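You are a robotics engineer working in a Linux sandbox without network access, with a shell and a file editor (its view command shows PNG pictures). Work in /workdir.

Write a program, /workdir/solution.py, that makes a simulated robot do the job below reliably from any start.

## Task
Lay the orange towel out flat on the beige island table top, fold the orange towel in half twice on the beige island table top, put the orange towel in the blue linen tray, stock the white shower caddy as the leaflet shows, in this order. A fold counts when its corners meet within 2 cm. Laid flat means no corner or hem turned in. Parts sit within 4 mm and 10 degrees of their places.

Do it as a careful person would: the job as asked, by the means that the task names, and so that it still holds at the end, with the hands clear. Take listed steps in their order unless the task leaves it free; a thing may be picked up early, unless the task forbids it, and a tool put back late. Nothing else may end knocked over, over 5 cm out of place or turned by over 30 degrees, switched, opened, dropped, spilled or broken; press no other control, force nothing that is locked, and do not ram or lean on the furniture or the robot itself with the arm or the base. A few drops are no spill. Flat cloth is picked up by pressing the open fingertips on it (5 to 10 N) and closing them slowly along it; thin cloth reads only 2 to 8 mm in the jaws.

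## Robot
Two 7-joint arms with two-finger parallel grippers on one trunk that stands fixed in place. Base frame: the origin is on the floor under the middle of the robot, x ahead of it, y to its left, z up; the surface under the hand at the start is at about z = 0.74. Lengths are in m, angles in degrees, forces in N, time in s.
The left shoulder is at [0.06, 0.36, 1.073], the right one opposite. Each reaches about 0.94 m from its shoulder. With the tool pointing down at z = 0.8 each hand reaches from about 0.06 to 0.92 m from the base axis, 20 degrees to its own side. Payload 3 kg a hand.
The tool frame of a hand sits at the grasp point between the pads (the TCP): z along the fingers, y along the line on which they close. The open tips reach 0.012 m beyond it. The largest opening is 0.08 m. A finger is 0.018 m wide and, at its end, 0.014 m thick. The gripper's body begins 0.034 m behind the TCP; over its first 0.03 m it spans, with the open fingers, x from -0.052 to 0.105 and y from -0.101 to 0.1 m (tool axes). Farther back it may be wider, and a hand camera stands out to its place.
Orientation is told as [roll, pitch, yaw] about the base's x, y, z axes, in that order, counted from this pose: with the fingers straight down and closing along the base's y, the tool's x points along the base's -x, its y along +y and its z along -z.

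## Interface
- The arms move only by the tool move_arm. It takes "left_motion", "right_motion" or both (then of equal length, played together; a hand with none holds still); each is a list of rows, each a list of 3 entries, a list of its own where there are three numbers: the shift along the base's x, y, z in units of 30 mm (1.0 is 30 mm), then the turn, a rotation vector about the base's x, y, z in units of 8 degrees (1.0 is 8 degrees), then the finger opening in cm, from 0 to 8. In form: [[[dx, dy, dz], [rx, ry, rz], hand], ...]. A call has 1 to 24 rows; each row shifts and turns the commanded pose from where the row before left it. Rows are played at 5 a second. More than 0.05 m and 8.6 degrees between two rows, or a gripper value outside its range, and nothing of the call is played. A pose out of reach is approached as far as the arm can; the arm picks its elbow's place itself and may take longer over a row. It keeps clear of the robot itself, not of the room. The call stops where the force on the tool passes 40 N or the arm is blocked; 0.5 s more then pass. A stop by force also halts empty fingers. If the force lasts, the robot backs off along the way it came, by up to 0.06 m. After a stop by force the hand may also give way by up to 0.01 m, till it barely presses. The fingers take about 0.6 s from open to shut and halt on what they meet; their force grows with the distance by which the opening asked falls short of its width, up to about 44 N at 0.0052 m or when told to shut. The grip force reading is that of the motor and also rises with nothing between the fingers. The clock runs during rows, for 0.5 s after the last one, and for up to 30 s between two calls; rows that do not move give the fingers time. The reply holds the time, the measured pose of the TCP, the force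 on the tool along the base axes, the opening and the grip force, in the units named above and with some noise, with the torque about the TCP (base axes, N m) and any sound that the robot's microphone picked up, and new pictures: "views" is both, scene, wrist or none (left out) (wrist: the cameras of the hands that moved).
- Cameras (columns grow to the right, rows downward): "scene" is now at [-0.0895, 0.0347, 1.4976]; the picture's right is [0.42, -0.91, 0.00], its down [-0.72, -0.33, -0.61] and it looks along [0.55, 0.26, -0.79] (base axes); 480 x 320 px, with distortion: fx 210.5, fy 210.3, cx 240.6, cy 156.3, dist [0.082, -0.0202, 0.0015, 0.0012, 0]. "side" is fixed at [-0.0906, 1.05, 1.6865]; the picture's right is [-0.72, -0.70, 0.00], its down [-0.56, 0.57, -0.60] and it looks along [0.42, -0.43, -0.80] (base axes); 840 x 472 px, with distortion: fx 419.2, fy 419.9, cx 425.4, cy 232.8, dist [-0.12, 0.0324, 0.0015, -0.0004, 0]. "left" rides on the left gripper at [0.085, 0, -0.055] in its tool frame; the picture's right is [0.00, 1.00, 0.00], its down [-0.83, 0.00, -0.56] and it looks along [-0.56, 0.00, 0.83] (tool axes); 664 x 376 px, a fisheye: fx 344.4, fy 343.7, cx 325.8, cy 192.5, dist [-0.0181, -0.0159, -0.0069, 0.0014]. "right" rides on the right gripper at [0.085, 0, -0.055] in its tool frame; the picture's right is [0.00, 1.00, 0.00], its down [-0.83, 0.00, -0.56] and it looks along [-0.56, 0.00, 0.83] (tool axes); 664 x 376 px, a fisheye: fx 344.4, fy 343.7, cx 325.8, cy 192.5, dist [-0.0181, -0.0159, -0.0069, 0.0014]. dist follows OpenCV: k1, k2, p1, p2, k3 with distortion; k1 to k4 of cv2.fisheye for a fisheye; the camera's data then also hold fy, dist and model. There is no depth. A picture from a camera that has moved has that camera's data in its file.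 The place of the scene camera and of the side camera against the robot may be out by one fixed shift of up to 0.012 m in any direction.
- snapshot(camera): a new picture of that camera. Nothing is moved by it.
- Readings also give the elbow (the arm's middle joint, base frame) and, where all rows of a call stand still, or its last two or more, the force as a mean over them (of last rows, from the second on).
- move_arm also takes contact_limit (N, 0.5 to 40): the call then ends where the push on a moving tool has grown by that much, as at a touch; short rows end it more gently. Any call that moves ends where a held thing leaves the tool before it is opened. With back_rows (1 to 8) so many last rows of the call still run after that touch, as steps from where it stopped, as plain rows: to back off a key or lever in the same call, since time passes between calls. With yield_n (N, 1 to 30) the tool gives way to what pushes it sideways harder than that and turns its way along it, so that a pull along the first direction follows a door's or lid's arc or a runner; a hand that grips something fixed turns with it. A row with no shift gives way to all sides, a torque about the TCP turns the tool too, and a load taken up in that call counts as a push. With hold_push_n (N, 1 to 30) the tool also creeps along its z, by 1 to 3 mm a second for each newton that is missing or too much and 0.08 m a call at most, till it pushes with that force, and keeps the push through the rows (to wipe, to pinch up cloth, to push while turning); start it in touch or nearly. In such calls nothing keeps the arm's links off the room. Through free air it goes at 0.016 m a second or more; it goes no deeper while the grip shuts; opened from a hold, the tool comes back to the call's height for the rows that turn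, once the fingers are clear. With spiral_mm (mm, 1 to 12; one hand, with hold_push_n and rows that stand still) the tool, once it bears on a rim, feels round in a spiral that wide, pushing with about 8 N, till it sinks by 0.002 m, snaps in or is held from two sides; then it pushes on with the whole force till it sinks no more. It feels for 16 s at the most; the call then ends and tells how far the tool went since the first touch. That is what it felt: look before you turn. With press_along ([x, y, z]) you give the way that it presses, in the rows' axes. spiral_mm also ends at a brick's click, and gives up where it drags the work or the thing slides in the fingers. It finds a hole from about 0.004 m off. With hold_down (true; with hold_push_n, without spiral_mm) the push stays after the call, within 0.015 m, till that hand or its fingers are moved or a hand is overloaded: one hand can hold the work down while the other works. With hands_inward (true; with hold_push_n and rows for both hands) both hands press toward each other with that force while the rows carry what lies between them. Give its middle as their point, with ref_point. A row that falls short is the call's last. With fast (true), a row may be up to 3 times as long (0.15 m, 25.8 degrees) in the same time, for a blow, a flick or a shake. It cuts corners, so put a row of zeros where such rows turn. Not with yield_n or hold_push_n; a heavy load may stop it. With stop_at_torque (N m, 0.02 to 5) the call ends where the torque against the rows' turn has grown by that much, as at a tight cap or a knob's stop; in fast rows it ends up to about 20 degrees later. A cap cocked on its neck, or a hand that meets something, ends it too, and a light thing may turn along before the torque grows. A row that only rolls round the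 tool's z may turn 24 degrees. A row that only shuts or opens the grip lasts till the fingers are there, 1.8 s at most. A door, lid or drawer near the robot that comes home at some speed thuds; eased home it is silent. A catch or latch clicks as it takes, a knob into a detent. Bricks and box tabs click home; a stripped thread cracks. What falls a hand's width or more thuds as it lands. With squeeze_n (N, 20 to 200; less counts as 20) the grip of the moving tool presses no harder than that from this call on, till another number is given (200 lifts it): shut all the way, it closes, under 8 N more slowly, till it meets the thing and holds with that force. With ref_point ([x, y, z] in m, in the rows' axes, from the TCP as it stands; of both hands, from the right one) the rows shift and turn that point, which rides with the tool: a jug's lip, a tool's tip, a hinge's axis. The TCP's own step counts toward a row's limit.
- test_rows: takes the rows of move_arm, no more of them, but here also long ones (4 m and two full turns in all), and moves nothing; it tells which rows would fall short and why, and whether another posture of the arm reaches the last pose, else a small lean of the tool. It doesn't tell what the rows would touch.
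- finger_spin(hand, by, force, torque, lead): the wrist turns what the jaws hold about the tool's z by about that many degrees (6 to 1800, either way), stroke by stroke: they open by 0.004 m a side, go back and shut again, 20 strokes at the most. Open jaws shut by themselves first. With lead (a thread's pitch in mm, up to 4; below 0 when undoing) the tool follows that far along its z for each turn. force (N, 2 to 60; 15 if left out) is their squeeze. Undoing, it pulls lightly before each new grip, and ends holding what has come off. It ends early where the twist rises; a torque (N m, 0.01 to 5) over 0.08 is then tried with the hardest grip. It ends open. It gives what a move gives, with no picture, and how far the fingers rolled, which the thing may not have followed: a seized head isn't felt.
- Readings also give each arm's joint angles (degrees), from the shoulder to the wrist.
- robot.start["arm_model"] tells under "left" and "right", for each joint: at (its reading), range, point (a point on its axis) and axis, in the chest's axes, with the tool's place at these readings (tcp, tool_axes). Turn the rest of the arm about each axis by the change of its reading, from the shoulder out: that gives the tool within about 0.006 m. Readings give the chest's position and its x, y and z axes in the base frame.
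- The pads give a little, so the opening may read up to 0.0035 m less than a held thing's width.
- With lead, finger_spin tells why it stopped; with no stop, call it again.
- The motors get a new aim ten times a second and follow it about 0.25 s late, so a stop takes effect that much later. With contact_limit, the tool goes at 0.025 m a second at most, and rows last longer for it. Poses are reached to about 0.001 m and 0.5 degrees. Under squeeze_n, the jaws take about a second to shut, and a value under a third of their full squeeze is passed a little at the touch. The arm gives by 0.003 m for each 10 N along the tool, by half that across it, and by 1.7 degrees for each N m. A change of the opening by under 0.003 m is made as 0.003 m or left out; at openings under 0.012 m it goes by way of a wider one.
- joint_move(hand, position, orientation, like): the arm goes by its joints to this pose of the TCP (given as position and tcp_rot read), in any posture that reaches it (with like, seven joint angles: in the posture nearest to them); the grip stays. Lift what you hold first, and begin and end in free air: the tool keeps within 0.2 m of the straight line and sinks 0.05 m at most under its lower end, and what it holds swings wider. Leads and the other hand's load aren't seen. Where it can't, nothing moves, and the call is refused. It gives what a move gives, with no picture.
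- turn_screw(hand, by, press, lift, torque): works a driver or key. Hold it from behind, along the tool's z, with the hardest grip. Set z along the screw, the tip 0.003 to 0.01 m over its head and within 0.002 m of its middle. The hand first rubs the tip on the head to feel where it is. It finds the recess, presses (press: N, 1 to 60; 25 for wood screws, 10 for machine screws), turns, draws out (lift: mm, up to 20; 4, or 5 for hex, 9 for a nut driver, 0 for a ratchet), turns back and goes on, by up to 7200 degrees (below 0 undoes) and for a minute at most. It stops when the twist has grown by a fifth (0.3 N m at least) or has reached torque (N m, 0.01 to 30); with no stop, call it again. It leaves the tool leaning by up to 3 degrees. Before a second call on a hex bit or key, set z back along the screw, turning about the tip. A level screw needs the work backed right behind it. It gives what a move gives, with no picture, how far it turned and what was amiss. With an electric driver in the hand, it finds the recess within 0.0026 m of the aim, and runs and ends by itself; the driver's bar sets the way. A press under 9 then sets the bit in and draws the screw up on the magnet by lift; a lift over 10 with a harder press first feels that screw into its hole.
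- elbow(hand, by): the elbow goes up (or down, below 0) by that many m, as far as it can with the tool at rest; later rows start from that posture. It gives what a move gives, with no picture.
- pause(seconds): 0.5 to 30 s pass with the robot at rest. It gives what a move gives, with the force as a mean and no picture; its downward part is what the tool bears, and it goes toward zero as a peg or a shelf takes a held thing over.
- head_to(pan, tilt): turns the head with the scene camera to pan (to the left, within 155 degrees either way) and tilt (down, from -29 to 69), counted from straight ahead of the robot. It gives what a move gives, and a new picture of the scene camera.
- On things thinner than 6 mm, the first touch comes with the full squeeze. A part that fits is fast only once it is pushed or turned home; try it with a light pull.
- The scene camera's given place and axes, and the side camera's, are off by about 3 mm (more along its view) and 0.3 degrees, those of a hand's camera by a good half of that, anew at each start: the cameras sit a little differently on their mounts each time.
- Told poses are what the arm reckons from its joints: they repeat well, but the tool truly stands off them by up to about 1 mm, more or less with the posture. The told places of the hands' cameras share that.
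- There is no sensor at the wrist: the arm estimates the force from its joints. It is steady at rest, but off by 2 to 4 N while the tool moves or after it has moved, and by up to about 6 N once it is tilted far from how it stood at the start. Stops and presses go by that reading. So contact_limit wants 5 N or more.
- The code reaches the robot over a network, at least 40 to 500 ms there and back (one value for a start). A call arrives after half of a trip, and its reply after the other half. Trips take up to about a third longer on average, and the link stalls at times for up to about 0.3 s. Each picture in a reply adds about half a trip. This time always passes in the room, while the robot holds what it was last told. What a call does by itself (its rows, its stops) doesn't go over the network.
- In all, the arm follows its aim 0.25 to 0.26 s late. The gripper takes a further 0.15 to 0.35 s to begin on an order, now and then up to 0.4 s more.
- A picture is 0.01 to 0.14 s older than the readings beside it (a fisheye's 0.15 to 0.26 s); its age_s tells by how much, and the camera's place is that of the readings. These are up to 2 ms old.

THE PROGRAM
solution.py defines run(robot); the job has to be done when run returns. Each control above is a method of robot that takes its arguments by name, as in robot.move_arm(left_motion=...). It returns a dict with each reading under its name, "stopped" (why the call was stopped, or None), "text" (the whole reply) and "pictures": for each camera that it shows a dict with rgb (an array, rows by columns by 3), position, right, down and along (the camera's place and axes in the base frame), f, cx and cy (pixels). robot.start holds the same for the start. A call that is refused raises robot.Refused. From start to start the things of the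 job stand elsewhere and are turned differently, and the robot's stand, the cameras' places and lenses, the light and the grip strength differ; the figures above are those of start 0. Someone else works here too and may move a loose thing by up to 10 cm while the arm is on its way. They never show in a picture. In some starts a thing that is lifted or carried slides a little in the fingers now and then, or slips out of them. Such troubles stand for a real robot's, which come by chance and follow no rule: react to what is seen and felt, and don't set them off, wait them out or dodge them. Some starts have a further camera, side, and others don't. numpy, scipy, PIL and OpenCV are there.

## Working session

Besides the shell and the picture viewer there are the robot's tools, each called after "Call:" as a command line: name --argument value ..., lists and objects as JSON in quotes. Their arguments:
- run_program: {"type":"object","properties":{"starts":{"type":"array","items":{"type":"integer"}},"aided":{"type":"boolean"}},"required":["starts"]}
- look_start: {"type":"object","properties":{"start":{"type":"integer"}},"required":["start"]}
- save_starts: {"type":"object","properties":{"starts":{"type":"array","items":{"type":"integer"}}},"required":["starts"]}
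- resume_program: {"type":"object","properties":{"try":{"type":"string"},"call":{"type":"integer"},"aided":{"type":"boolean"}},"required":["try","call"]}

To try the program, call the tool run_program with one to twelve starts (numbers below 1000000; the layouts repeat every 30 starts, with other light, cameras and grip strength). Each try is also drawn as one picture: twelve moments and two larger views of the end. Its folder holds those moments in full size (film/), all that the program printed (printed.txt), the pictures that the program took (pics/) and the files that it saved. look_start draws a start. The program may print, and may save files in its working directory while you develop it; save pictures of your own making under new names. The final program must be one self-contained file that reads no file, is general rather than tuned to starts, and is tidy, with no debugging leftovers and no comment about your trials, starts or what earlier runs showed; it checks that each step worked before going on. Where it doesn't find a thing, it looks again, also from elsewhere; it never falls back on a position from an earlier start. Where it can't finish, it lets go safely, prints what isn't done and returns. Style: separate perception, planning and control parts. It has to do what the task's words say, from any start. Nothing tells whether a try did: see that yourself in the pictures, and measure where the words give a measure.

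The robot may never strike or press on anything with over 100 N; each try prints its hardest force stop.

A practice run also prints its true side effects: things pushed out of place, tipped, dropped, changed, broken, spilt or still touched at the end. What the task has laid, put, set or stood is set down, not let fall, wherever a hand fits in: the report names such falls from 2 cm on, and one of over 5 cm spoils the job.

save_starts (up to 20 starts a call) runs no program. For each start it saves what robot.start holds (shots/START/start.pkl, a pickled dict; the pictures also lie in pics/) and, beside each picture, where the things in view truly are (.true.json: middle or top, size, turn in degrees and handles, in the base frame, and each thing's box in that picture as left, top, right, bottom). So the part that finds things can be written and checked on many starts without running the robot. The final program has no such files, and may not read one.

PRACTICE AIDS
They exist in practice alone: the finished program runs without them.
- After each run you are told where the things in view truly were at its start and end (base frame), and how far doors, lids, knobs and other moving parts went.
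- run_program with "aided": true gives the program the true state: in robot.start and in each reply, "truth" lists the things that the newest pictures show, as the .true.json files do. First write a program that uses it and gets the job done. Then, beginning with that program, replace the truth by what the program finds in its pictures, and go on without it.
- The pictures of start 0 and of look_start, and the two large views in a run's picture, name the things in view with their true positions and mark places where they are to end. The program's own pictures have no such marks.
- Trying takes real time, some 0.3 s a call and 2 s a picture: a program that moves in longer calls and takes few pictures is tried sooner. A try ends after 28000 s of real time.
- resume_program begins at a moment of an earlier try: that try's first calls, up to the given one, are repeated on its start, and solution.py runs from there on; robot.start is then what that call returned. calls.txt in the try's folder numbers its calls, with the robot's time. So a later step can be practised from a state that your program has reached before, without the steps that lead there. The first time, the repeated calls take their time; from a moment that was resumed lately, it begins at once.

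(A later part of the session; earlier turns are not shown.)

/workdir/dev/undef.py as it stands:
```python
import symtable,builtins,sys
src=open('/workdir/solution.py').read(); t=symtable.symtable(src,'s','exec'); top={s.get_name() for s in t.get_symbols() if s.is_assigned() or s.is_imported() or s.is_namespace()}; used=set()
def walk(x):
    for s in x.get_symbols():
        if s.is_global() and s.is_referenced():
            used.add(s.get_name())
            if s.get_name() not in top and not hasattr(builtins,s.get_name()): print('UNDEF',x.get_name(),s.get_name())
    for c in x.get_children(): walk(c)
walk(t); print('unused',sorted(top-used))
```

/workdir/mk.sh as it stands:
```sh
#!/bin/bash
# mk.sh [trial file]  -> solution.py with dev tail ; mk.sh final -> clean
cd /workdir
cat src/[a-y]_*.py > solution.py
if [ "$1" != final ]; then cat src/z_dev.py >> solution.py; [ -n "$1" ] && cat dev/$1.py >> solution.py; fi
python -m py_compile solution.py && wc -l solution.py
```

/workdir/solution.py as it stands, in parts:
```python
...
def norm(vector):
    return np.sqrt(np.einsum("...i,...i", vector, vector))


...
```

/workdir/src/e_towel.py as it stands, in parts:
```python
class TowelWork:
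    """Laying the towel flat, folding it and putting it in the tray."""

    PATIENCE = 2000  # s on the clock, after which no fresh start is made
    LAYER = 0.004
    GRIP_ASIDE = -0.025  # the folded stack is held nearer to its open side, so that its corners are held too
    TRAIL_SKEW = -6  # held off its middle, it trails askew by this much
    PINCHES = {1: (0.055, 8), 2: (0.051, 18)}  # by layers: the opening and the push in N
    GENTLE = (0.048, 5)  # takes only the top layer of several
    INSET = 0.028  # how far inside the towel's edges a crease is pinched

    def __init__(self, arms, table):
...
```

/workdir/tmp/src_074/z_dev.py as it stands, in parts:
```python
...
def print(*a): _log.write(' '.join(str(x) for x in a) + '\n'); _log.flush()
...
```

```bash
cd /workdir; sed -i 's/PATIENCE = 2000/PATIENCE = 2150/' src/e_towel.py; ./mk.sh final; python dev/undef.py; grep -n "open(\|pickle\|truth\|imwrite\|/workdir" solution.py; grep -n -i "trial\|start [0-9]\|earlier run\|debug" solution.py; awk 'length>135' solution.py | wc -l; head -30 solution.py; cp solution.py tmp/final_082.py
```

```text
2187 solution.py
unused ['run']
4
"""Lay a towel flat, fold it twice, put it in the linen tray, then stock the shower caddy.

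The file has four parts: what the things are like, perception (hand cameras only), planning (pure
geometry) and control (the arms, the skills and the job).  Lengths are in m, angles in degrees, and
places are in the robot's base frame.  A pose is a pair (position, rotation matrix).
"""
import functools
import itertools
from collections import namedtuple

import cv2
import numpy as np
from scipy import ndimage, optimize
from scipy.spatial.transform import Rotation

# ======================================================================================================
# The things of the job and basic geometry
# ======================================================================================================

LEFT, RIGHT = "left", "right"
X, Y, Z = np.eye(3)
TABLE_Z = 0.74
BOARD_SIZE = np.array([0.30, 0.26, 0.01])
BOARD_Z = TABLE_Z + BOARD_SIZE[2]
TOWEL_LENGTH, TOWEL_WIDTH = 0.47, 0.30
TRAY_SIZE = np.array([0.33, 0.22])
TRAY_RIM_Z = TABLE_Z + 0.035
CADDY_SIZE = np.array([0.098, 0.194, 0.034])
CADDY_TOP_Z = BOARD_Z + CADDY_SIZE[2]
POCKET_DEPTH = 0.028
```

Call:
run_program --starts '[1062,1063,1064,1065,1066,1067,1068,1069,1070,1071]' --aided false

```text
start 1062: the program ran to its end; ended at 2705 s after 1219 calls; force stops 0; side effects: none; picture: runs/082_start1062/film.png
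truly, at the start (base frame, m): orange towel middle [0.525, 0.355, 0.763], its own corners [[0.516, 0.32, 0.742], [0.643, 0.256, 0.752], [0.635, 0.3, 0.773], [0.398, 0.368, 0.743]], 24% lying open; beige island table top top [0.674, 0.485, 0.74], turned -90.0 degrees; blue linen tray top [0.49, 0.015, 0.744], turned -90.0 degrees; green shampoo bottle middle [0.463, 0.575, 0.797], turned 26.0 degrees; blue shower gel bottle middle [0.407, 0.805, 0.797], turned 135.0 degrees; orange lotion bottle middle [0.409, 0.719, 0.797], turned 89.0 degrees; purple deodorant bottle middle [0.47, 0.665, 0.787], turned -29.0 degrees; pink soap bar middle [0.288, 0.803, 0.751], turned 86.0 degrees; yellow nail brush middle [0.352, 0.594, 0.773], turned -143.0 degrees; blue linen tray middle [0.49, 0.015, 0.757], turned -90.0 degrees; shower stock board middle [0.475, 0.685, 0.745], turned -90.0 degrees
truly, at the end (base frame, m): orange towel middle [0.423, 0.329, 0.761], its own corners [[0.379, 0.282, 0.76], [0.3, 0.277, 0.751], [0.333, 0.253, 0.747], [0.349, 0.252, 0.756]], 22% lying open; beige island table top top [0.674, 0.485, 0.74], turned -90.0 degrees; blue linen tray top [0.49, 0.014, 0.744], turned -90.0 degrees; green shampoo bottle middle [0.584, 0.761, 0.803], turned 28.0 degrees; blue shower gel bottle middle [0.584, 0.7, 0.803], turned 129.0 degrees; orange lotion bottle middle [0.583, 0.639, 0.803], turned 92.0 degrees; purple deodorant bottle middle [0.534, 0.7, 0.793], turned -28.0 degrees; pink soap bar middle [0.534, 0.758, 0.779], turned -90.0 degrees; yellow nail brush middle [0.534, 0.643, 0.779], turned 90.0 degrees; blue linen tray middle [0.49, 0.014, 0.757], turned -90.0 degrees; shower stock board middle [0.475, 0.685, 0.745], turned -90.0 degrees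; white shower caddy middle [0.561, 0.7, 0.767], turned -90.0 degrees
truly, parts that move: bathroom cleaner trigger turns from 0 (shut) to 20 (open) degrees: -0 at the start, -0 to -0 on the way, -0 at the end
Laying the towel flat, once more: the hands do not hold the two ends of a diagonal
Laying the towel flat, once more: the corner next to the held one does not show
Beginning again with the towel: the fingers did not get hold of the cloth
Laying the towel flat, once more: the far hem does not lie straight
Beginning again with the towel: the fingers did not get hold of all the layers
Beginning again with the towel: a layer of the towel slipped out of the fingers
Laying the towel flat, once more: the towel does not come to hang by a corner
Laying the towel flat, once more: the towel does not come to hang by a corner
Beginning again with the towel: the fingers did not get hold of the cloth
Beginning again with the towel: a layer of the towel slipped out of the fingers
Not done: the towel could not be laid flat

start 1063: the program ran to its end; ended at 1712 s after 906 calls; force stops 0; side effects: none; picture: runs/082_start1063/film.png
truly, at the start (base frame, m): orange towel middle [0.525, 0.404, 0.763], its own corners [[0.516, 0.37, 0.742], [0.643, 0.305, 0.752], [0.636, 0.35, 0.773], [0.398, 0.418, 0.743]], 24% lying open; beige island table top top [0.674, 0.535, 0.74], turned -90.0 degrees; blue linen tray top [0.49, 0.065, 0.744], turned -90.0 degrees; green shampoo bottle middle [0.38, 0.793, 0.797], turned 38.0 degrees; blue shower gel bottle middle [0.402, 0.856, 0.797], turned -54.0 degrees; orange lotion bottle middle [0.432, 0.663, 0.797], turned 37.0 degrees; purple deodorant bottle middle [0.425, 0.564, 0.755], turned 8.0 degrees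; pink soap bar middle [0.507, 0.613, 0.773], turned -29.0 degrees; yellow nail brush middle [0.345, 0.717, 0.773], turned 58.0 degrees; blue linen tray middle [0.49, 0.065, 0.757], turned -90.0 degrees
truly, at the end (base frame, m): orange towel middle [0.49, 0.052, 0.758], its own corners [[0.594, -0.011, 0.747], [0.609, -0.005, 0.761], [0.6, -0.021, 0.757], [0.601, -0.019, 0.752]], 27% lying open; beige island table top top [0.674, 0.535, 0.74], turned -90.0 degrees; blue linen tray top [0.49, 0.065, 0.744], turned -90.0 degrees; green shampoo bottle middle [0.584, 0.812, 0.803], turned 42.0 degrees; blue shower gel bottle middle [0.584, 0.75, 0.803], turned -51.0 degrees; orange lotion bottle middle [0.582, 0.689, 0.803], turned 34.0 degrees; purple deodorant bottle middle [0.534, 0.75, 0.793], turned -49.0 degrees; pink soap bar middle [0.533, 0.808, 0.779], turned -90.0 degrees; yellow nail brush middle [0.533, 0.691, 0.779], turned -90.0 degrees; blue linen tray middle [0.49, 0.065, 0.757], turned -90.0 degrees; shower stock board middle [0.475, 0.735, 0.745], turned -90.0 degrees; white shower caddy middle [0.561, 0.75, 0.767], turned -90.0 degrees
truly, parts that move: bathroom cleaner trigger turns from 0 (shut) to 20 (open) degrees: -0 at the start, -0 to -0 on the way, -0 at the end
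Laying the towel flat, once more: the right hand lost what it held
Laying the towel flat, once more: the hands do not hold the two ends of a diagonal
Beginning again with the towel: a layer of the towel slipped out of the fingers
Beginning again with the towel: the layers do not meet: the towel measures [0.167 0.222] m
Laying the towel flat, once more: the right hand lost what it held

start 1064: the program ran to its end; ended at 832 s after 473 calls; force stops 0; side effects: none; picture: runs/082_start1064/film.png
truly, at the start (base frame, m): orange towel middle [0.525, 0.354, 0.763], its own corners [[0.516, 0.32, 0.742], [0.643, 0.255, 0.752], [0.636, 0.3, 0.773], [0.398, 0.368, 0.743]], 24% lying open; beige island table top top [0.674, 0.485, 0.74], turned -90.0 degrees; blue linen tray top [0.49, 0.015, 0.744], turned -90.0 degrees; green shampoo bottle middle [0.499, 0.562, 0.797], turned 62.0 degrees; blue shower gel bottle middle [0.416, 0.774, 0.797], turned -171.0 degrees; orange lotion bottle middle [0.32, 0.495, 0.758], turned 177.0 degrees; purple deodorant bottle middle [0.413, 0.625, 0.787], turned 59.0 degrees; pink soap bar middle [0.352, 0.754, 0.773], turned 106.0 degrees; yellow nail brush middle [0.402, 0.709, 0.773], turned 89.0 degrees; blue linen tray middle [0.49, 0.015, 0.757], turned -90.0 degrees; shower stock board middle [0.475, 0.685, 0.745], turned -90.0 degrees; white shower caddy middle [0.561, 0.7, 0.767], turned -90.0 degrees
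truly, at the end (base frame, m): orange towel middle [0.486, 0.005, 0.756], its own corners [[0.593, -0.054, 0.747], [0.602, -0.053, 0.762], [0.596, -0.068, 0.757], [0.597, -0.065, 0.752]], 27% lying open; beige island table top top [0.674, 0.485, 0.74], turned -90.0 degrees; blue linen tray top [0.49, 0.015, 0.744], turned -90.0 degrees; green shampoo bottle middle [0.584, 0.761, 0.803], turned 56.0 degrees; blue shower gel bottle middle [0.582, 0.702, 0.803], turned -170.0 degrees; orange lotion bottle middle [0.583, 0.638, 0.803], turned -88.0 degrees; purple deodorant bottle middle [0.533, 0.701, 0.793], turned 55.0 degrees; pink soap bar middle [0.533, 0.76, 0.779], turned 89.0 degrees; yellow nail brush middle [0.531, 0.644, 0.779], turned -90.0 degrees; shower stock board middle [0.475, 0.685, 0.745], turned -90.0 degrees; blue linen tray middle [0.49, 0.015, 0.757], turned -90.0 degrees; white shower caddy middle [0.56, 0.701, 0.767], turned -91.0 degrees
Looking at the items anew: the left hand lost what it held

start 1065: the program ran to its end; ended at 537 s after 332 calls; force stops 0; side effects: none; picture: runs/082_start1065/film.png
truly, at the start (base frame, m): orange towel middle [0.525, 0.355, 0.763], its own corners [[0.516, 0.32, 0.742], [0.643, 0.256, 0.752], [0.635, 0.3, 0.773], [0.398, 0.368, 0.743]], 24% lying open; beige island table top top [0.674, 0.485, 0.74], turned -90.0 degrees; blue linen tray top [0.49, 0.015, 0.744], turned -90.0 degrees; green shampoo bottle middle [0.431, 0.609, 0.797], turned -112.0 degrees; blue shower gel bottle middle [0.441, 0.811, 0.797], turned 52.0 degrees; orange lotion bottle middle [0.445, 0.72, 0.797], turned -118.0 degrees; purple deodorant bottle middle [0.537, 0.564, 0.787], turned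 123.0 degrees; pink soap bar middle [0.334, 0.787, 0.773], turned 175.0 degrees; yellow nail brush middle [0.365, 0.673, 0.773], turned -90.0 degrees; blue linen tray middle [0.49, 0.015, 0.757], turned -90.0 degrees; shower stock board middle [0.475, 0.685, 0.745], turned -90.0 degrees; white shower caddy middle [0.561, 0.7, 0.767], turned -90.0 degrees
truly, at the end (base frame, m): orange towel middle [0.486, 0.001, 0.757], its own corners [[0.589, -0.064, 0.747], [0.606, -0.057, 0.759], [0.596, -0.072, 0.758], [0.596, -0.069, 0.752]], 26% lying open; beige island table top top [0.674, 0.485, 0.74], turned -90.0 degrees; blue linen tray top [0.49, 0.015, 0.744], turned -90.0 degrees; green shampoo bottle middle [0.583, 0.762, 0.803], turned -111.0 degrees; blue shower gel bottle middle [0.583, 0.701, 0.803], turned 58.0 degrees; orange lotion bottle middle [0.582, 0.637, 0.803], turned -118.0 degrees; purple deodorant bottle middle [0.533, 0.7, 0.793], turned 123.0 degrees; pink soap bar middle [0.533, 0.759, 0.779], turned 90.0 degrees; yellow nail brush middle [0.533, 0.641, 0.779], turned 90.0 degrees; blue linen tray middle [0.49, 0.015, 0.757], turned -90.0 degrees; shower stock board middle [0.475, 0.685, 0.745], turned -90.0 degrees; white shower caddy middle [0.561, 0.7, 0.767], turned -90.0 degrees
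truly, parts that move: bathroom cleaner trigger turns from 0 (shut) to 20 (open) degrees: -0 at the start, -0 to -0 on the way, -0 at the end

start 1066: the program ran to its end; ended at 1431 s after 835 calls; force stops 0; side effects: none; picture: runs/082_start1066/film.png
truly, at the start (base frame, m): orange towel middle [0.525, 0.354, 0.763], its own corners [[0.516, 0.32, 0.742], [0.643, 0.255, 0.752], [0.636, 0.3, 0.773], [0.398, 0.368, 0.743]], 24% lying open; beige island table top top [0.674, 0.485, 0.74], turned -90.0 degrees; blue linen tray top [0.49, 0.015, 0.744], turned -90.0 degrees; green shampoo bottle middle [0.432, 0.558, 0.797], turned 152.0 degrees; blue shower gel bottle middle [0.465, 0.805, 0.797], turned -69.0 degrees; orange lotion bottle middle [0.46, 0.71, 0.797], turned -121.0 degrees; purple deodorant bottle middle [0.507, 0.565, 0.787], turned -83.0 degrees; pink soap bar middle [0.346, 0.766, 0.773], turned 95.0 degrees; yellow nail brush middle [0.381, 0.655, 0.773], turned 15.0 degrees; blue linen tray middle [0.49, 0.015, 0.757], turned -90.0 degrees; shower stock board middle [0.475, 0.685, 0.745], turned -90.0 degrees; white shower caddy middle [0.561, 0.7, 0.767], turned -90.0 degrees
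truly, at the end (base frame, m): orange towel middle [0.489, 0.004, 0.756], its own corners [[0.588, -0.063, 0.747], [0.601, -0.059, 0.761], [0.596, -0.073, 0.757], [0.6, -0.069, 0.752]], 27% lying open; beige island table top top [0.674, 0.485, 0.74], turned -90.0 degrees; blue linen tray top [0.49, 0.015, 0.744], turned -90.0 degrees; green shampoo bottle middle [0.585, 0.763, 0.803], turned 144.0 degrees; blue shower gel bottle middle [0.584, 0.701, 0.803], turned -78.0 degrees; orange lotion bottle middle [0.584, 0.638, 0.803], turned -121.0 degrees; purple deodorant bottle middle [0.533, 0.7, 0.793], turned -78.0 degrees; pink soap bar middle [0.534, 0.759, 0.779], turned 90.0 degrees; yellow nail brush middle [0.534, 0.643, 0.779], turned -90.0 degrees; blue linen tray middle [0.49, 0.015, 0.757], turned -90.0 degrees; shower stock board middle [0.475, 0.685, 0.745], turned -90.0 degrees; white shower caddy middle [0.561, 0.7, 0.767], turned -90.0 degrees
truly, parts that move: bathroom cleaner trigger turns from 0 (shut) to 20 (open) degrees: -0 at the start, -0 to -0 on the way, -0 at the end
Laying the towel flat, once more: the corner next to the held one does not show
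Laying the towel flat, once more: the corner next to the held one does not show
Laying the towel flat, once more: the hands do not hold the two ends of a diagonal
Laying the towel flat, once more: the hands do not hold the two ends of a diagonal
Looking at the items anew: the left hand lost what it held

start 1067: the program ran to its end; ended at 760 s after 406 calls; force stops 0; side effects: none; picture: runs/082_start1067/film.png
truly, at the start (base frame, m): orange towel middle [0.575, 0.354, 0.763], its own corners [[0.566, 0.32, 0.742], [0.693, 0.255, 0.752], [0.686, 0.3, 0.773], [0.448, 0.368, 0.743]], 24% lying open; beige island table top top [0.724, 0.485, 0.74], turned -90.0 degrees; blue linen tray top [0.54, 0.015, 0.744], turned -90.0 degrees; green shampoo bottle middle [0.491, 0.639, 0.797], turned 99.0 degrees; blue shower gel bottle middle [0.479, 0.882, 0.758], turned 2.0 degrees; orange lotion bottle middle [0.508, 0.726, 0.797], turned 114.0 degrees; purple deodorant bottle middle [0.402, 0.516, 0.755], turned -178.0 degrees; pink soap bar middle [0.42, 0.786, 0.773], turned -10.0 degrees; yellow nail brush middle [0.397, 0.693, 0.773], turned -67.0 degrees; blue linen tray middle [0.54, 0.015, 0.757], turned -90.0 degrees; shower stock board middle [0.525, 0.685, 0.745], turned -90.0 degrees; white shower caddy middle [0.611, 0.7, 0.767], turned -90.0 degrees
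truly, at the end (base frame, m): orange towel middle [0.54, 0.004, 0.757], its own corners [[0.643, -0.06, 0.747], [0.658, -0.054, 0.76], [0.649, -0.069, 0.758], [0.65, -0.067, 0.752]], 27% lying open; beige island table top top [0.724, 0.485, 0.74], turned -90.0 degrees; blue linen tray top [0.54, 0.015, 0.744], turned -90.0 degrees; green shampoo bottle middle [0.634, 0.762, 0.803], turned 102.0 degrees; blue shower gel bottle middle [0.634, 0.7, 0.803], turned 78.0 degrees; orange lotion bottle middle [0.634, 0.637, 0.803], turned 118.0 degrees; purple deodorant bottle middle [0.583, 0.7, 0.793], turned -126.0 degrees; pink soap bar middle [0.584, 0.757, 0.779], turned -90.0 degrees; yellow nail brush middle [0.583, 0.643, 0.779], turned -90.0 degrees; shower stock board middle [0.525, 0.685, 0.745], turned -90.0 degrees; blue linen tray middle [0.54, 0.015, 0.757], turned -90.0 degrees; white shower caddy middle [0.611, 0.7, 0.767], turned -90.0 degrees
truly, parts that move: bathroom cleaner trigger turns from 0 (shut) to 20 (open) degrees: -0 at the start, -0 to -0 on the way, -0 at the end

start 1068: the program ran to its end; ended at 1051 s after 559 calls; force stops 0; side effects: none; picture: runs/082_start1068/film.png
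truly, at the start (base frame, m): orange towel middle [0.575, 0.304, 0.763], its own corners [[0.566, 0.27, 0.742], [0.693, 0.205, 0.752], [0.686, 0.25, 0.773], [0.448, 0.318, 0.743]], 24% lying open; beige island table top top [0.724, 0.435, 0.74], turned -90.0 degrees; blue linen tray top [0.54, -0.035, 0.744], turned -90.0 degrees; green shampoo bottle middle [0.493, 0.507, 0.797], turned -105.0 degrees; blue shower gel bottle middle [0.421, 0.631, 0.797], turned -79.0 degrees; orange lotion bottle middle [0.484, 0.601, 0.797], turned 26.0 degrees; purple deodorant bottle middle [0.38, 0.556, 0.787], turned 13.0 degrees; pink soap bar middle [0.377, 0.696, 0.773], turned -47.0 degrees; yellow nail brush middle [0.398, 0.805, 0.75], turned 46.0 degrees; blue linen tray middle [0.54, -0.035, 0.757], turned -90.0 degrees; shower stock board middle [0.525, 0.635, 0.745], turned -90.0 degrees; white shower caddy middle [0.611, 0.65, 0.767], turned -90.0 degrees
truly, at the end (base frame, m): orange towel middle [0.54, -0.042, 0.757], its own corners [[0.636, -0.114, 0.747], [0.65, -0.108, 0.761], [0.644, -0.122, 0.758], [0.644, -0.12, 0.752]], 26% lying open; beige island table top top [0.724, 0.435, 0.74], turned -90.0 degrees; blue linen tray top [0.54, -0.035, 0.744], turned -90.0 degrees; green shampoo bottle middle [0.635, 0.713, 0.803], turned -101.0 degrees; blue shower gel bottle middle [0.634, 0.65, 0.803], turned -86.0 degrees; orange lotion bottle middle [0.634, 0.588, 0.803], turned 21.0 degrees; purple deodorant bottle middle [0.585, 0.649, 0.793], turned 12.0 degrees; pink soap bar middle [0.584, 0.708, 0.779], turned -91.0 degrees; yellow nail brush middle [0.584, 0.593, 0.779], turned -90.0 degrees; blue linen tray middle [0.54, -0.035, 0.757], turned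 -90.0 degrees; shower stock board middle [0.525, 0.635, 0.745], turned -90.0 degrees; white shower caddy middle [0.611, 0.65, 0.767], turned -90.0 degrees
truly, parts that move: bathroom cleaner trigger turns from 0 (shut) to 20 (open) degrees: -0 at the start, -0 to -0 on the way, -0 at the end
Beginning again with the towel: the four corners lie too far apart
Beginning again with the towel: the four corners lie too far apart

start 1069: the program ran to its end; ended at 1963 s after 1069 calls; force stops 0; side effects: none; picture: runs/082_start1069/film.png
truly, at the start (base frame, m): orange towel middle [0.525, 0.354, 0.763], its own corners [[0.516, 0.32, 0.742], [0.643, 0.255, 0.752], [0.636, 0.3, 0.773], [0.398, 0.368, 0.743]], 24% lying open; beige island table top top [0.674, 0.485, 0.74], turned -90.0 degrees; blue linen tray top [0.49, 0.015, 0.744], turned -90.0 degrees; green shampoo bottle middle [0.475, 0.614, 0.797], turned -62.0 degrees; blue shower gel bottle middle [0.463, 0.886, 0.757], turned 0.0 degrees; orange lotion bottle middle [0.344, 0.76, 0.797], turned -110.0 degrees; purple deodorant bottle middle [0.496, 0.517, 0.755], turned 180.0 degrees; pink soap bar middle [0.384, 0.591, 0.773], turned -101.0 degrees; yellow nail brush middle [0.306, 0.6, 0.769], turned 3.0 degrees; blue linen tray middle [0.49, 0.015, 0.757], turned -90.0 degrees; shower stock board middle [0.475, 0.685, 0.745], turned -90.0 degrees; white shower caddy middle [0.561, 0.7, 0.767], turned -90.0 degrees
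truly, at the end (base frame, m): orange towel middle [0.486, 0.003, 0.757], its own corners [[0.587, -0.066, 0.747], [0.601, -0.058, 0.762], [0.594, -0.076, 0.758], [0.595, -0.071, 0.752]], 27% lying open; beige island table top top [0.674, 0.485, 0.74], turned -90.0 degrees; blue linen tray top [0.49, 0.015, 0.744], turned -90.0 degrees; green shampoo bottle middle [0.583, 0.761, 0.803], turned -64.0 degrees; blue shower gel bottle middle [0.383, 0.832, 0.758], turned 90.0 degrees; orange lotion bottle middle [0.55, 0.351, 0.787], turned -118.0 degrees; purple deodorant bottle middle [0.577, 0.525, 0.755], turned -120.0 degrees; pink soap bar middle [0.384, 0.591, 0.773], turned -101.0 degrees; yellow nail brush middle [0.306, 0.6, 0.769], turned 3.0 degrees; shower stock board middle [0.475, 0.685, 0.745], turned -90.0 degrees; blue linen tray middle [0.49, 0.015, 0.757], turned -90.0 degrees; white shower caddy middle [0.561, 0.7, 0.767], turned -90.0 degrees
truly, parts that move: bathroom cleaner trigger turns from 0 (shut) to 20 (open) degrees: -0 at the start, -0 to -0 on the way, -0 at the end
badly in the fingers
Looking at the items anew: the left hand lost what it held
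Looking at the items anew: the hand has no room to take the item
Looking at the items anew: the hand has no room to take the item
Looking at the items anew: the hand has no room to take the item
Looking at the items anew: the hand has no room to take the item
Looking at the items anew: the hand has no room to take the item
Looking at the items anew: the hand has no room to take the item
Looking at the items anew: the hand has no room to take the item
Not done: the purple deodorant bottle is not where it should be
Looking at the items anew: the fingers did not close on the blue shower gel bottle
Looking at the items anew: the hand has no room to take the item
Looking at the items anew: the hand has no room to take the item
Looking at the items anew: the hand has no room to take the item
Looking at the items anew: the hand has no room to take the item
Looking at the items anew: the hand has no room to take the item
Looking at the items anew: the hand has no room to take the item
Looking at the items anew: the hand has no room to take the item
Looking at the items anew: the hand has no room to take the item
Looking at the items anew: the hand has no room to take the item
Looking at the items anew: the hand has no room to take the item
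Looking at the items anew: the hand has no room to take the item
Looking at the items anew: the hand has no room to take the item
Looking at the items anew: the hand has no room to take the item
Looking at the items anew: the hand has no room to take the item
Looking at the items anew: the hand has no room to take the item
Looking at the items anew: the hand has no room to take the item
Looking at the items anew: the hand has no room to take the item
Looking at the items anew: the hand has no room to take the item
Looking at the items anew: the hand has no room to take the item
Looking at the items anew: the hand has no room to take the item
Looking at the items anew: the hand has no room to take the item
Looking at the items anew: the hand has no room to take the item
Looking at the items anew: the hand has no room to take the item
Looking at the items anew: the hand has no room to take the item
Looking at the items anew: the hand has no room to take the item
Looking at the items anew: the hand has no room to take the item
Looking at the items anew: the hand has no room to take the item
Not done: the blue shower gel bottle is not where it should be

start 1070: the program ran to its end; ended at 559 s after 335 calls; force stops 0; side effects: none; picture: runs/082_start1070/film.png
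truly, at the start (base frame, m): orange towel middle [0.575, 0.305, 0.763], its own corners [[0.566, 0.27, 0.742], [0.693, 0.206, 0.752], [0.685, 0.25, 0.773], [0.448, 0.318, 0.743]], 24% lying open; beige island table top top [0.724, 0.435, 0.74], turned -90.0 degrees; blue linen tray top [0.54, -0.035, 0.744], turned -90.0 degrees; green shampoo bottle middle [0.463, 0.539, 0.797], turned 169.0 degrees; blue shower gel bottle middle [0.429, 0.683, 0.797], turned 109.0 degrees; orange lotion bottle middle [0.524, 0.545, 0.797], turned -7.0 degrees; purple deodorant bottle middle [0.449, 0.621, 0.787], turned 4.0 degrees; pink soap bar middle [0.379, 0.756, 0.773], turned 137.0 degrees; yellow nail brush middle [0.378, 0.605, 0.773], turned -34.0 degrees; blue linen tray middle [0.54, -0.035, 0.757], turned -90.0 degrees; shower stock board middle [0.525, 0.635, 0.745], turned -90.0 degrees; white shower caddy middle [0.611, 0.65, 0.767], turned -90.0 degrees
truly, at the end (base frame, m): orange towel middle [0.537, -0.043, 0.757], its own corners [[0.632, -0.109, 0.747], [0.651, -0.108, 0.757], [0.646, -0.121, 0.755], [0.645, -0.117, 0.749]], 26% lying open; beige island table top top [0.724, 0.435, 0.74], turned -90.0 degrees; blue linen tray top [0.54, -0.035, 0.744], turned -90.0 degrees; green shampoo bottle middle [0.634, 0.713, 0.803], turned 165.0 degrees; blue shower gel bottle middle [0.634, 0.651, 0.803], turned 113.0 degrees; orange lotion bottle middle [0.633, 0.587, 0.803], turned -9.0 degrees; purple deodorant bottle middle [0.582, 0.65, 0.793], turned 8.0 degrees; pink soap bar middle [0.583, 0.707, 0.779], turned 91.0 degrees; yellow nail brush middle [0.583, 0.593, 0.779], turned -90.0 degrees; blue linen tray middle [0.54, -0.035, 0.757], turned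 -90.0 degrees; shower stock board middle [0.525, 0.635, 0.745], turned -90.0 degrees; white shower caddy middle [0.611, 0.65, 0.767], turned -90.0 degrees
truly, parts that move: bathroom cleaner trigger turns from 0 (shut) to 20 (open) degrees: -0 at the start, -0 to -0 on the way, -0 at the end

start 1071: the program ran to its end; ended at 559 s after 337 calls; force stops 0; side effects: none; picture: runs/082_start1071/film.png
truly, at the start (base frame, m): orange towel middle [0.575, 0.255, 0.763], its own corners [[0.566, 0.22, 0.742], [0.693, 0.156, 0.752], [0.685, 0.2, 0.773], [0.448, 0.268, 0.743]], 24% lying open; beige island table top top [0.724, 0.385, 0.74], turned -90.0 degrees; blue linen tray top [0.54, -0.085, 0.744], turned -90.0 degrees; green shampoo bottle middle [0.503, 0.531, 0.797], turned -172.0 degrees; blue shower gel bottle middle [0.477, 0.648, 0.797], turned 158.0 degrees; orange lotion bottle middle [0.495, 0.588, 0.797], turned -90.0 degrees; purple deodorant bottle middle [0.431, 0.592, 0.787], turned -25.0 degrees; pink soap bar middle [0.425, 0.511, 0.773], turned 10.0 degrees; yellow nail brush middle [0.485, 0.734, 0.769], turned 55.0 degrees; shower stock board middle [0.525, 0.585, 0.745], turned -90.0 degrees; white shower caddy middle [0.611, 0.6, 0.767], turned -90.0 degrees; blue linen tray middle [0.54, -0.085, 0.757], turned -90.0 degrees
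truly, at the end (base frame, m): orange towel middle [0.541, -0.092, 0.756], its own corners [[0.639, -0.16, 0.747], [0.655, -0.155, 0.76], [0.648, -0.171, 0.757], [0.649, -0.168, 0.751]], 27% lying open; beige island table top top [0.724, 0.385, 0.74], turned -90.0 degrees; blue linen tray top [0.54, -0.085, 0.744], turned -90.0 degrees; green shampoo bottle middle [0.633, 0.663, 0.803], turned -170.0 degrees; blue shower gel bottle middle [0.634, 0.6, 0.803], turned 152.0 degrees; orange lotion bottle middle [0.633, 0.539, 0.803], turned -92.0 degrees; purple deodorant bottle middle [0.585, 0.6, 0.793], turned -21.0 degrees; pink soap bar middle [0.583, 0.658, 0.779], turned 90.0 degrees; yellow nail brush middle [0.583, 0.542, 0.779], turned 91.0 degrees; blue linen tray middle [0.54, -0.085, 0.757], turned -90.0 degrees; shower stock board middle [0.525, 0.585, 0.745], turned -90.0 degrees; white shower caddy middle [0.611, 0.6, 0.767], turned -90.0 degrees
truly, parts that move: bathroom cleaner trigger turns from 0 (shut) to 20 (open) degrees: -0 at the start, -0 to -0 on the way, -0 at the end
```

```bash
cd /workdir; for d in runs/082_*; do echo "== $d $(tail -1 $d/calls.txt)"; sort $d/printed.txt | uniq -c | cut -c1-170; done
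```

```text
== runs/082_start1062 1219 2704.4 s move_arm
      2 Beginning again with the towel: a layer of the towel slipped out of the fingers
      1 Beginning again with the towel: the fingers did not get hold of all the layers
      2 Beginning again with the towel: the fingers did not get hold of the cloth
      1 Laying the towel flat, once more: the corner next to the held one does not show
      1 Laying the towel flat, once more: the far hem does not lie straight
      1 Laying the towel flat, once more: the hands do not hold the two ends of a diagonal
      2 Laying the towel flat, once more: the towel does not come to hang by a corner
      1 Not done: the towel could not be laid flat
== runs/082_start1063 906 1711.9 s move_arm
      1 Beginning again with the towel: a layer of the towel slipped out of the fingers
      1 Beginning again with the towel: the layers do not meet: the towel measures [0.167 0.222] m
      1 Laying the towel flat, once more: the hands do not hold the two ends of a diagonal
      2 Laying the towel flat, once more: the right hand lost what it held
== runs/082_start1064 473 831.6 s move_arm
      1 Looking at the items anew: the left hand lost what it held
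== runs/082_start1065 332 536.5 s move_arm
== runs/082_start1066 835 1430.9 s move_arm
      2 Laying the towel flat, once more: the corner next to the held one does not show
      2 Laying the towel flat, once more: the hands do not hold the two ends of a diagonal
      1 Looking at the items anew: the left hand lost what it held
== runs/082_start1067 406 759.5 s move_arm
== runs/082_start1068 559 1050.6 s move_arm
      2 Beginning again with the towel: the four corners lie too far apart
== runs/082_start1069 1069 1963.2 s move_arm
      1 Looking at the items anew: the fingers did not close on the blue shower gel bottle
     34 Looking at the items anew: the hand has no room to take the item
      1 Looking at the items anew: the left hand lost what it held
      1 Looking at the items anew: the purple deodorant bottle sits too badly in the fingers
      1 Not done: the blue shower gel bottle is not where it should be
      1 Not done: the purple deodorant bottle is not where it should be
== runs/082_start1070 335 559.0 s move_arm
== runs/082_start1071 337 558.6 s move_arm
```

```bash
cd /workdir; python - <<'E'
import numpy as np
C={1063:[[594,-11,747],[609,-5,761],[600,-21,757],[601,-19,752]],1064:[[593,-54,747],[602,-53,762],[596,-68,757],[597,-65,752]],
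1065:[[589,-64,747],[606,-57,759],[596,-72,758],[596,-69,752]],1066:[[588,-63,747],[601,-59,761],[596,-73,757],[600,-69,752]],
1067:[[643,-60,747],[658,-54,760],[649,-69,758],[650,-67,752]],1068:[[636,-114,747],[650,-108,761],[644,-122,758],[644,-120,752]],
1070:[[632,-109,747],[651,-108,757],[646,-121,755],[645,-117,749]],1071:[[639,-160,747],[655,-155,760],[648,-171,757],[649,-168,751]]}
for k,c in C.items():
    c=np.array(c); d=c[:,None]-c; print(k,np.linalg.norm(d[...,:2],axis=2).max().round(1),np.linalg.norm(d,axis=2).max().round(1))
E
head -8 runs/082_start1069/printed.txt; cmp solution.py tmp/final_082.py && echo same; grep -n PATIENCE solution.py
```

```text
1063 18.4 21.4
1064 16.2 17.5
1065 18.4 22.0
1066 14.9 19.5
1067 17.5 20.7
1068 15.2 20.7
1070 19.0 21.5
1071 17.5 21.2
Looking at the items anew: the purple deodorant bottle sits too badly in the fingers
Looking at the items anew: the left hand lost what it held
Looking at the items anew: the hand has no room to take the item
Looking at the items anew: the hand has no room to take the item
Looking at the items anew: the hand has no room to take the item
Looking at the items anew: the hand has no room to take the item
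Looking at the items anew: the hand has no room to take the item
Looking at the items anew: the hand has no room to take the item
same
1523:    PATIENCE = 2150  # s on the clock, after which no fresh start is made
1678:                if self.arms.reading["time"] > self.PATIENCE:
```

View /workdir/runs/082_start1069/film.png

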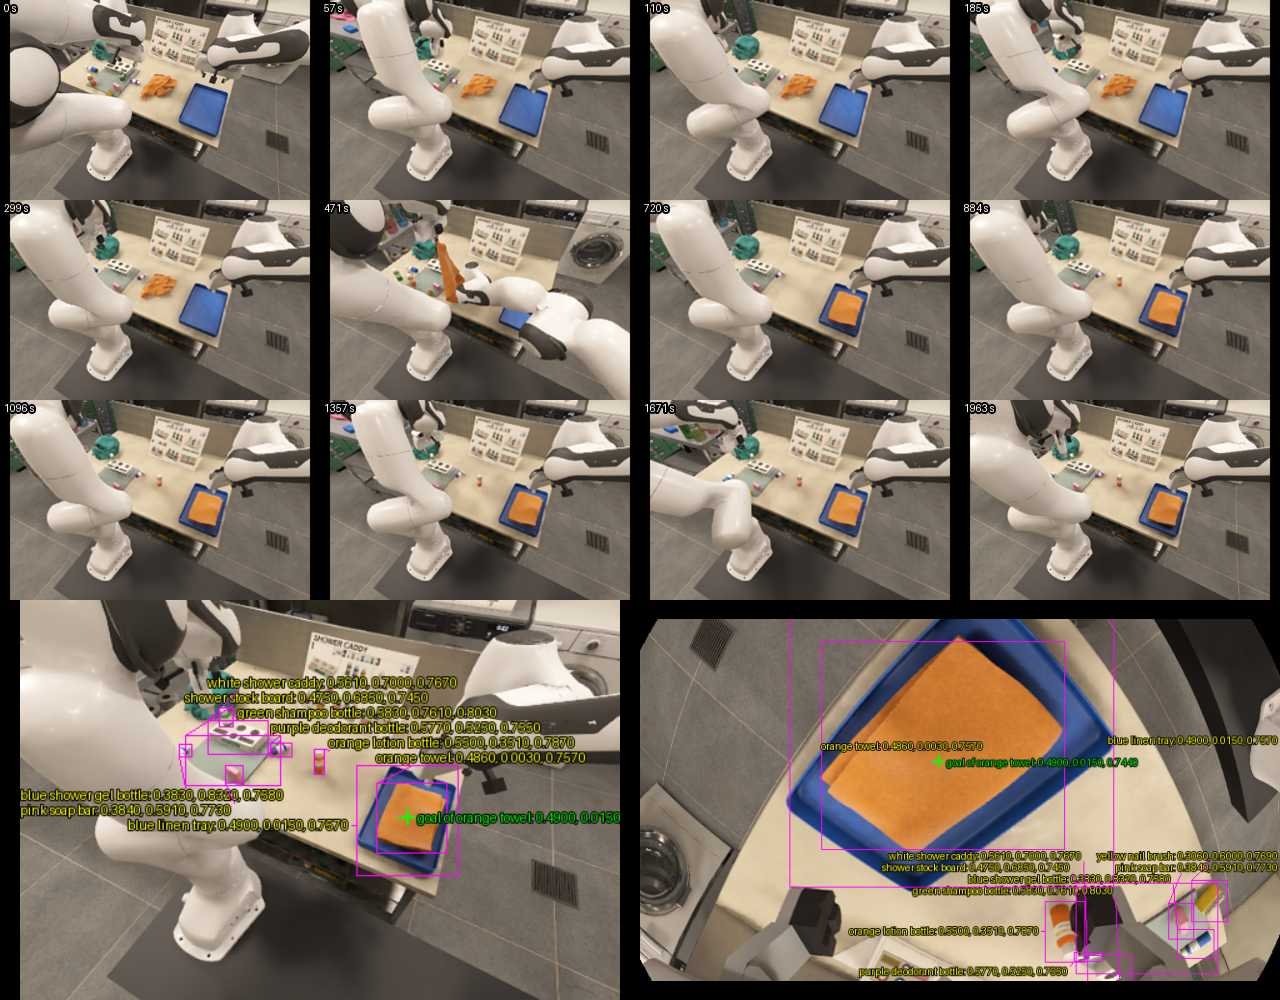

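View /workdir/runs/082_start1062/film.png

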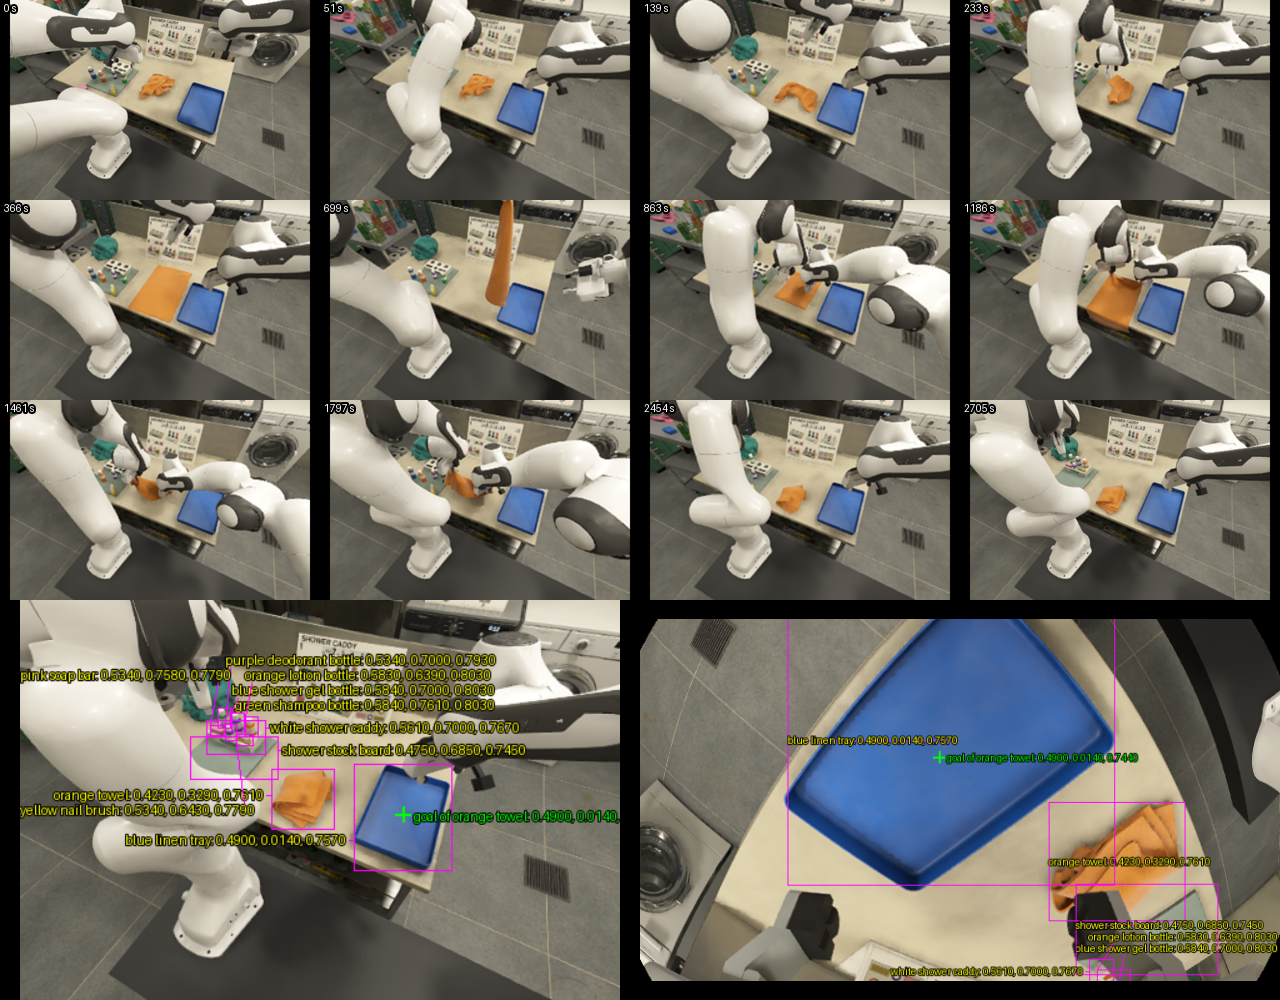

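```bash
cd /workdir; sed -i 's/PATIENCE = 2150/PATIENCE = 4500/' src/e_towel.py; ./mk.sh final; diff tmp/final_082.py solution.py; python -c "import solution; print(solution.run, solution.TowelWork.PATIENCE)"
```

```text
2187 solution.py
1523c1523
<     PATIENCE = 2150  # s on the clock, after which no fresh start is made
---
>     PATIENCE = 4500  # s on the clock, after which no fresh start is made
<function run at 0x7f827b6d8ea0> 4500
```

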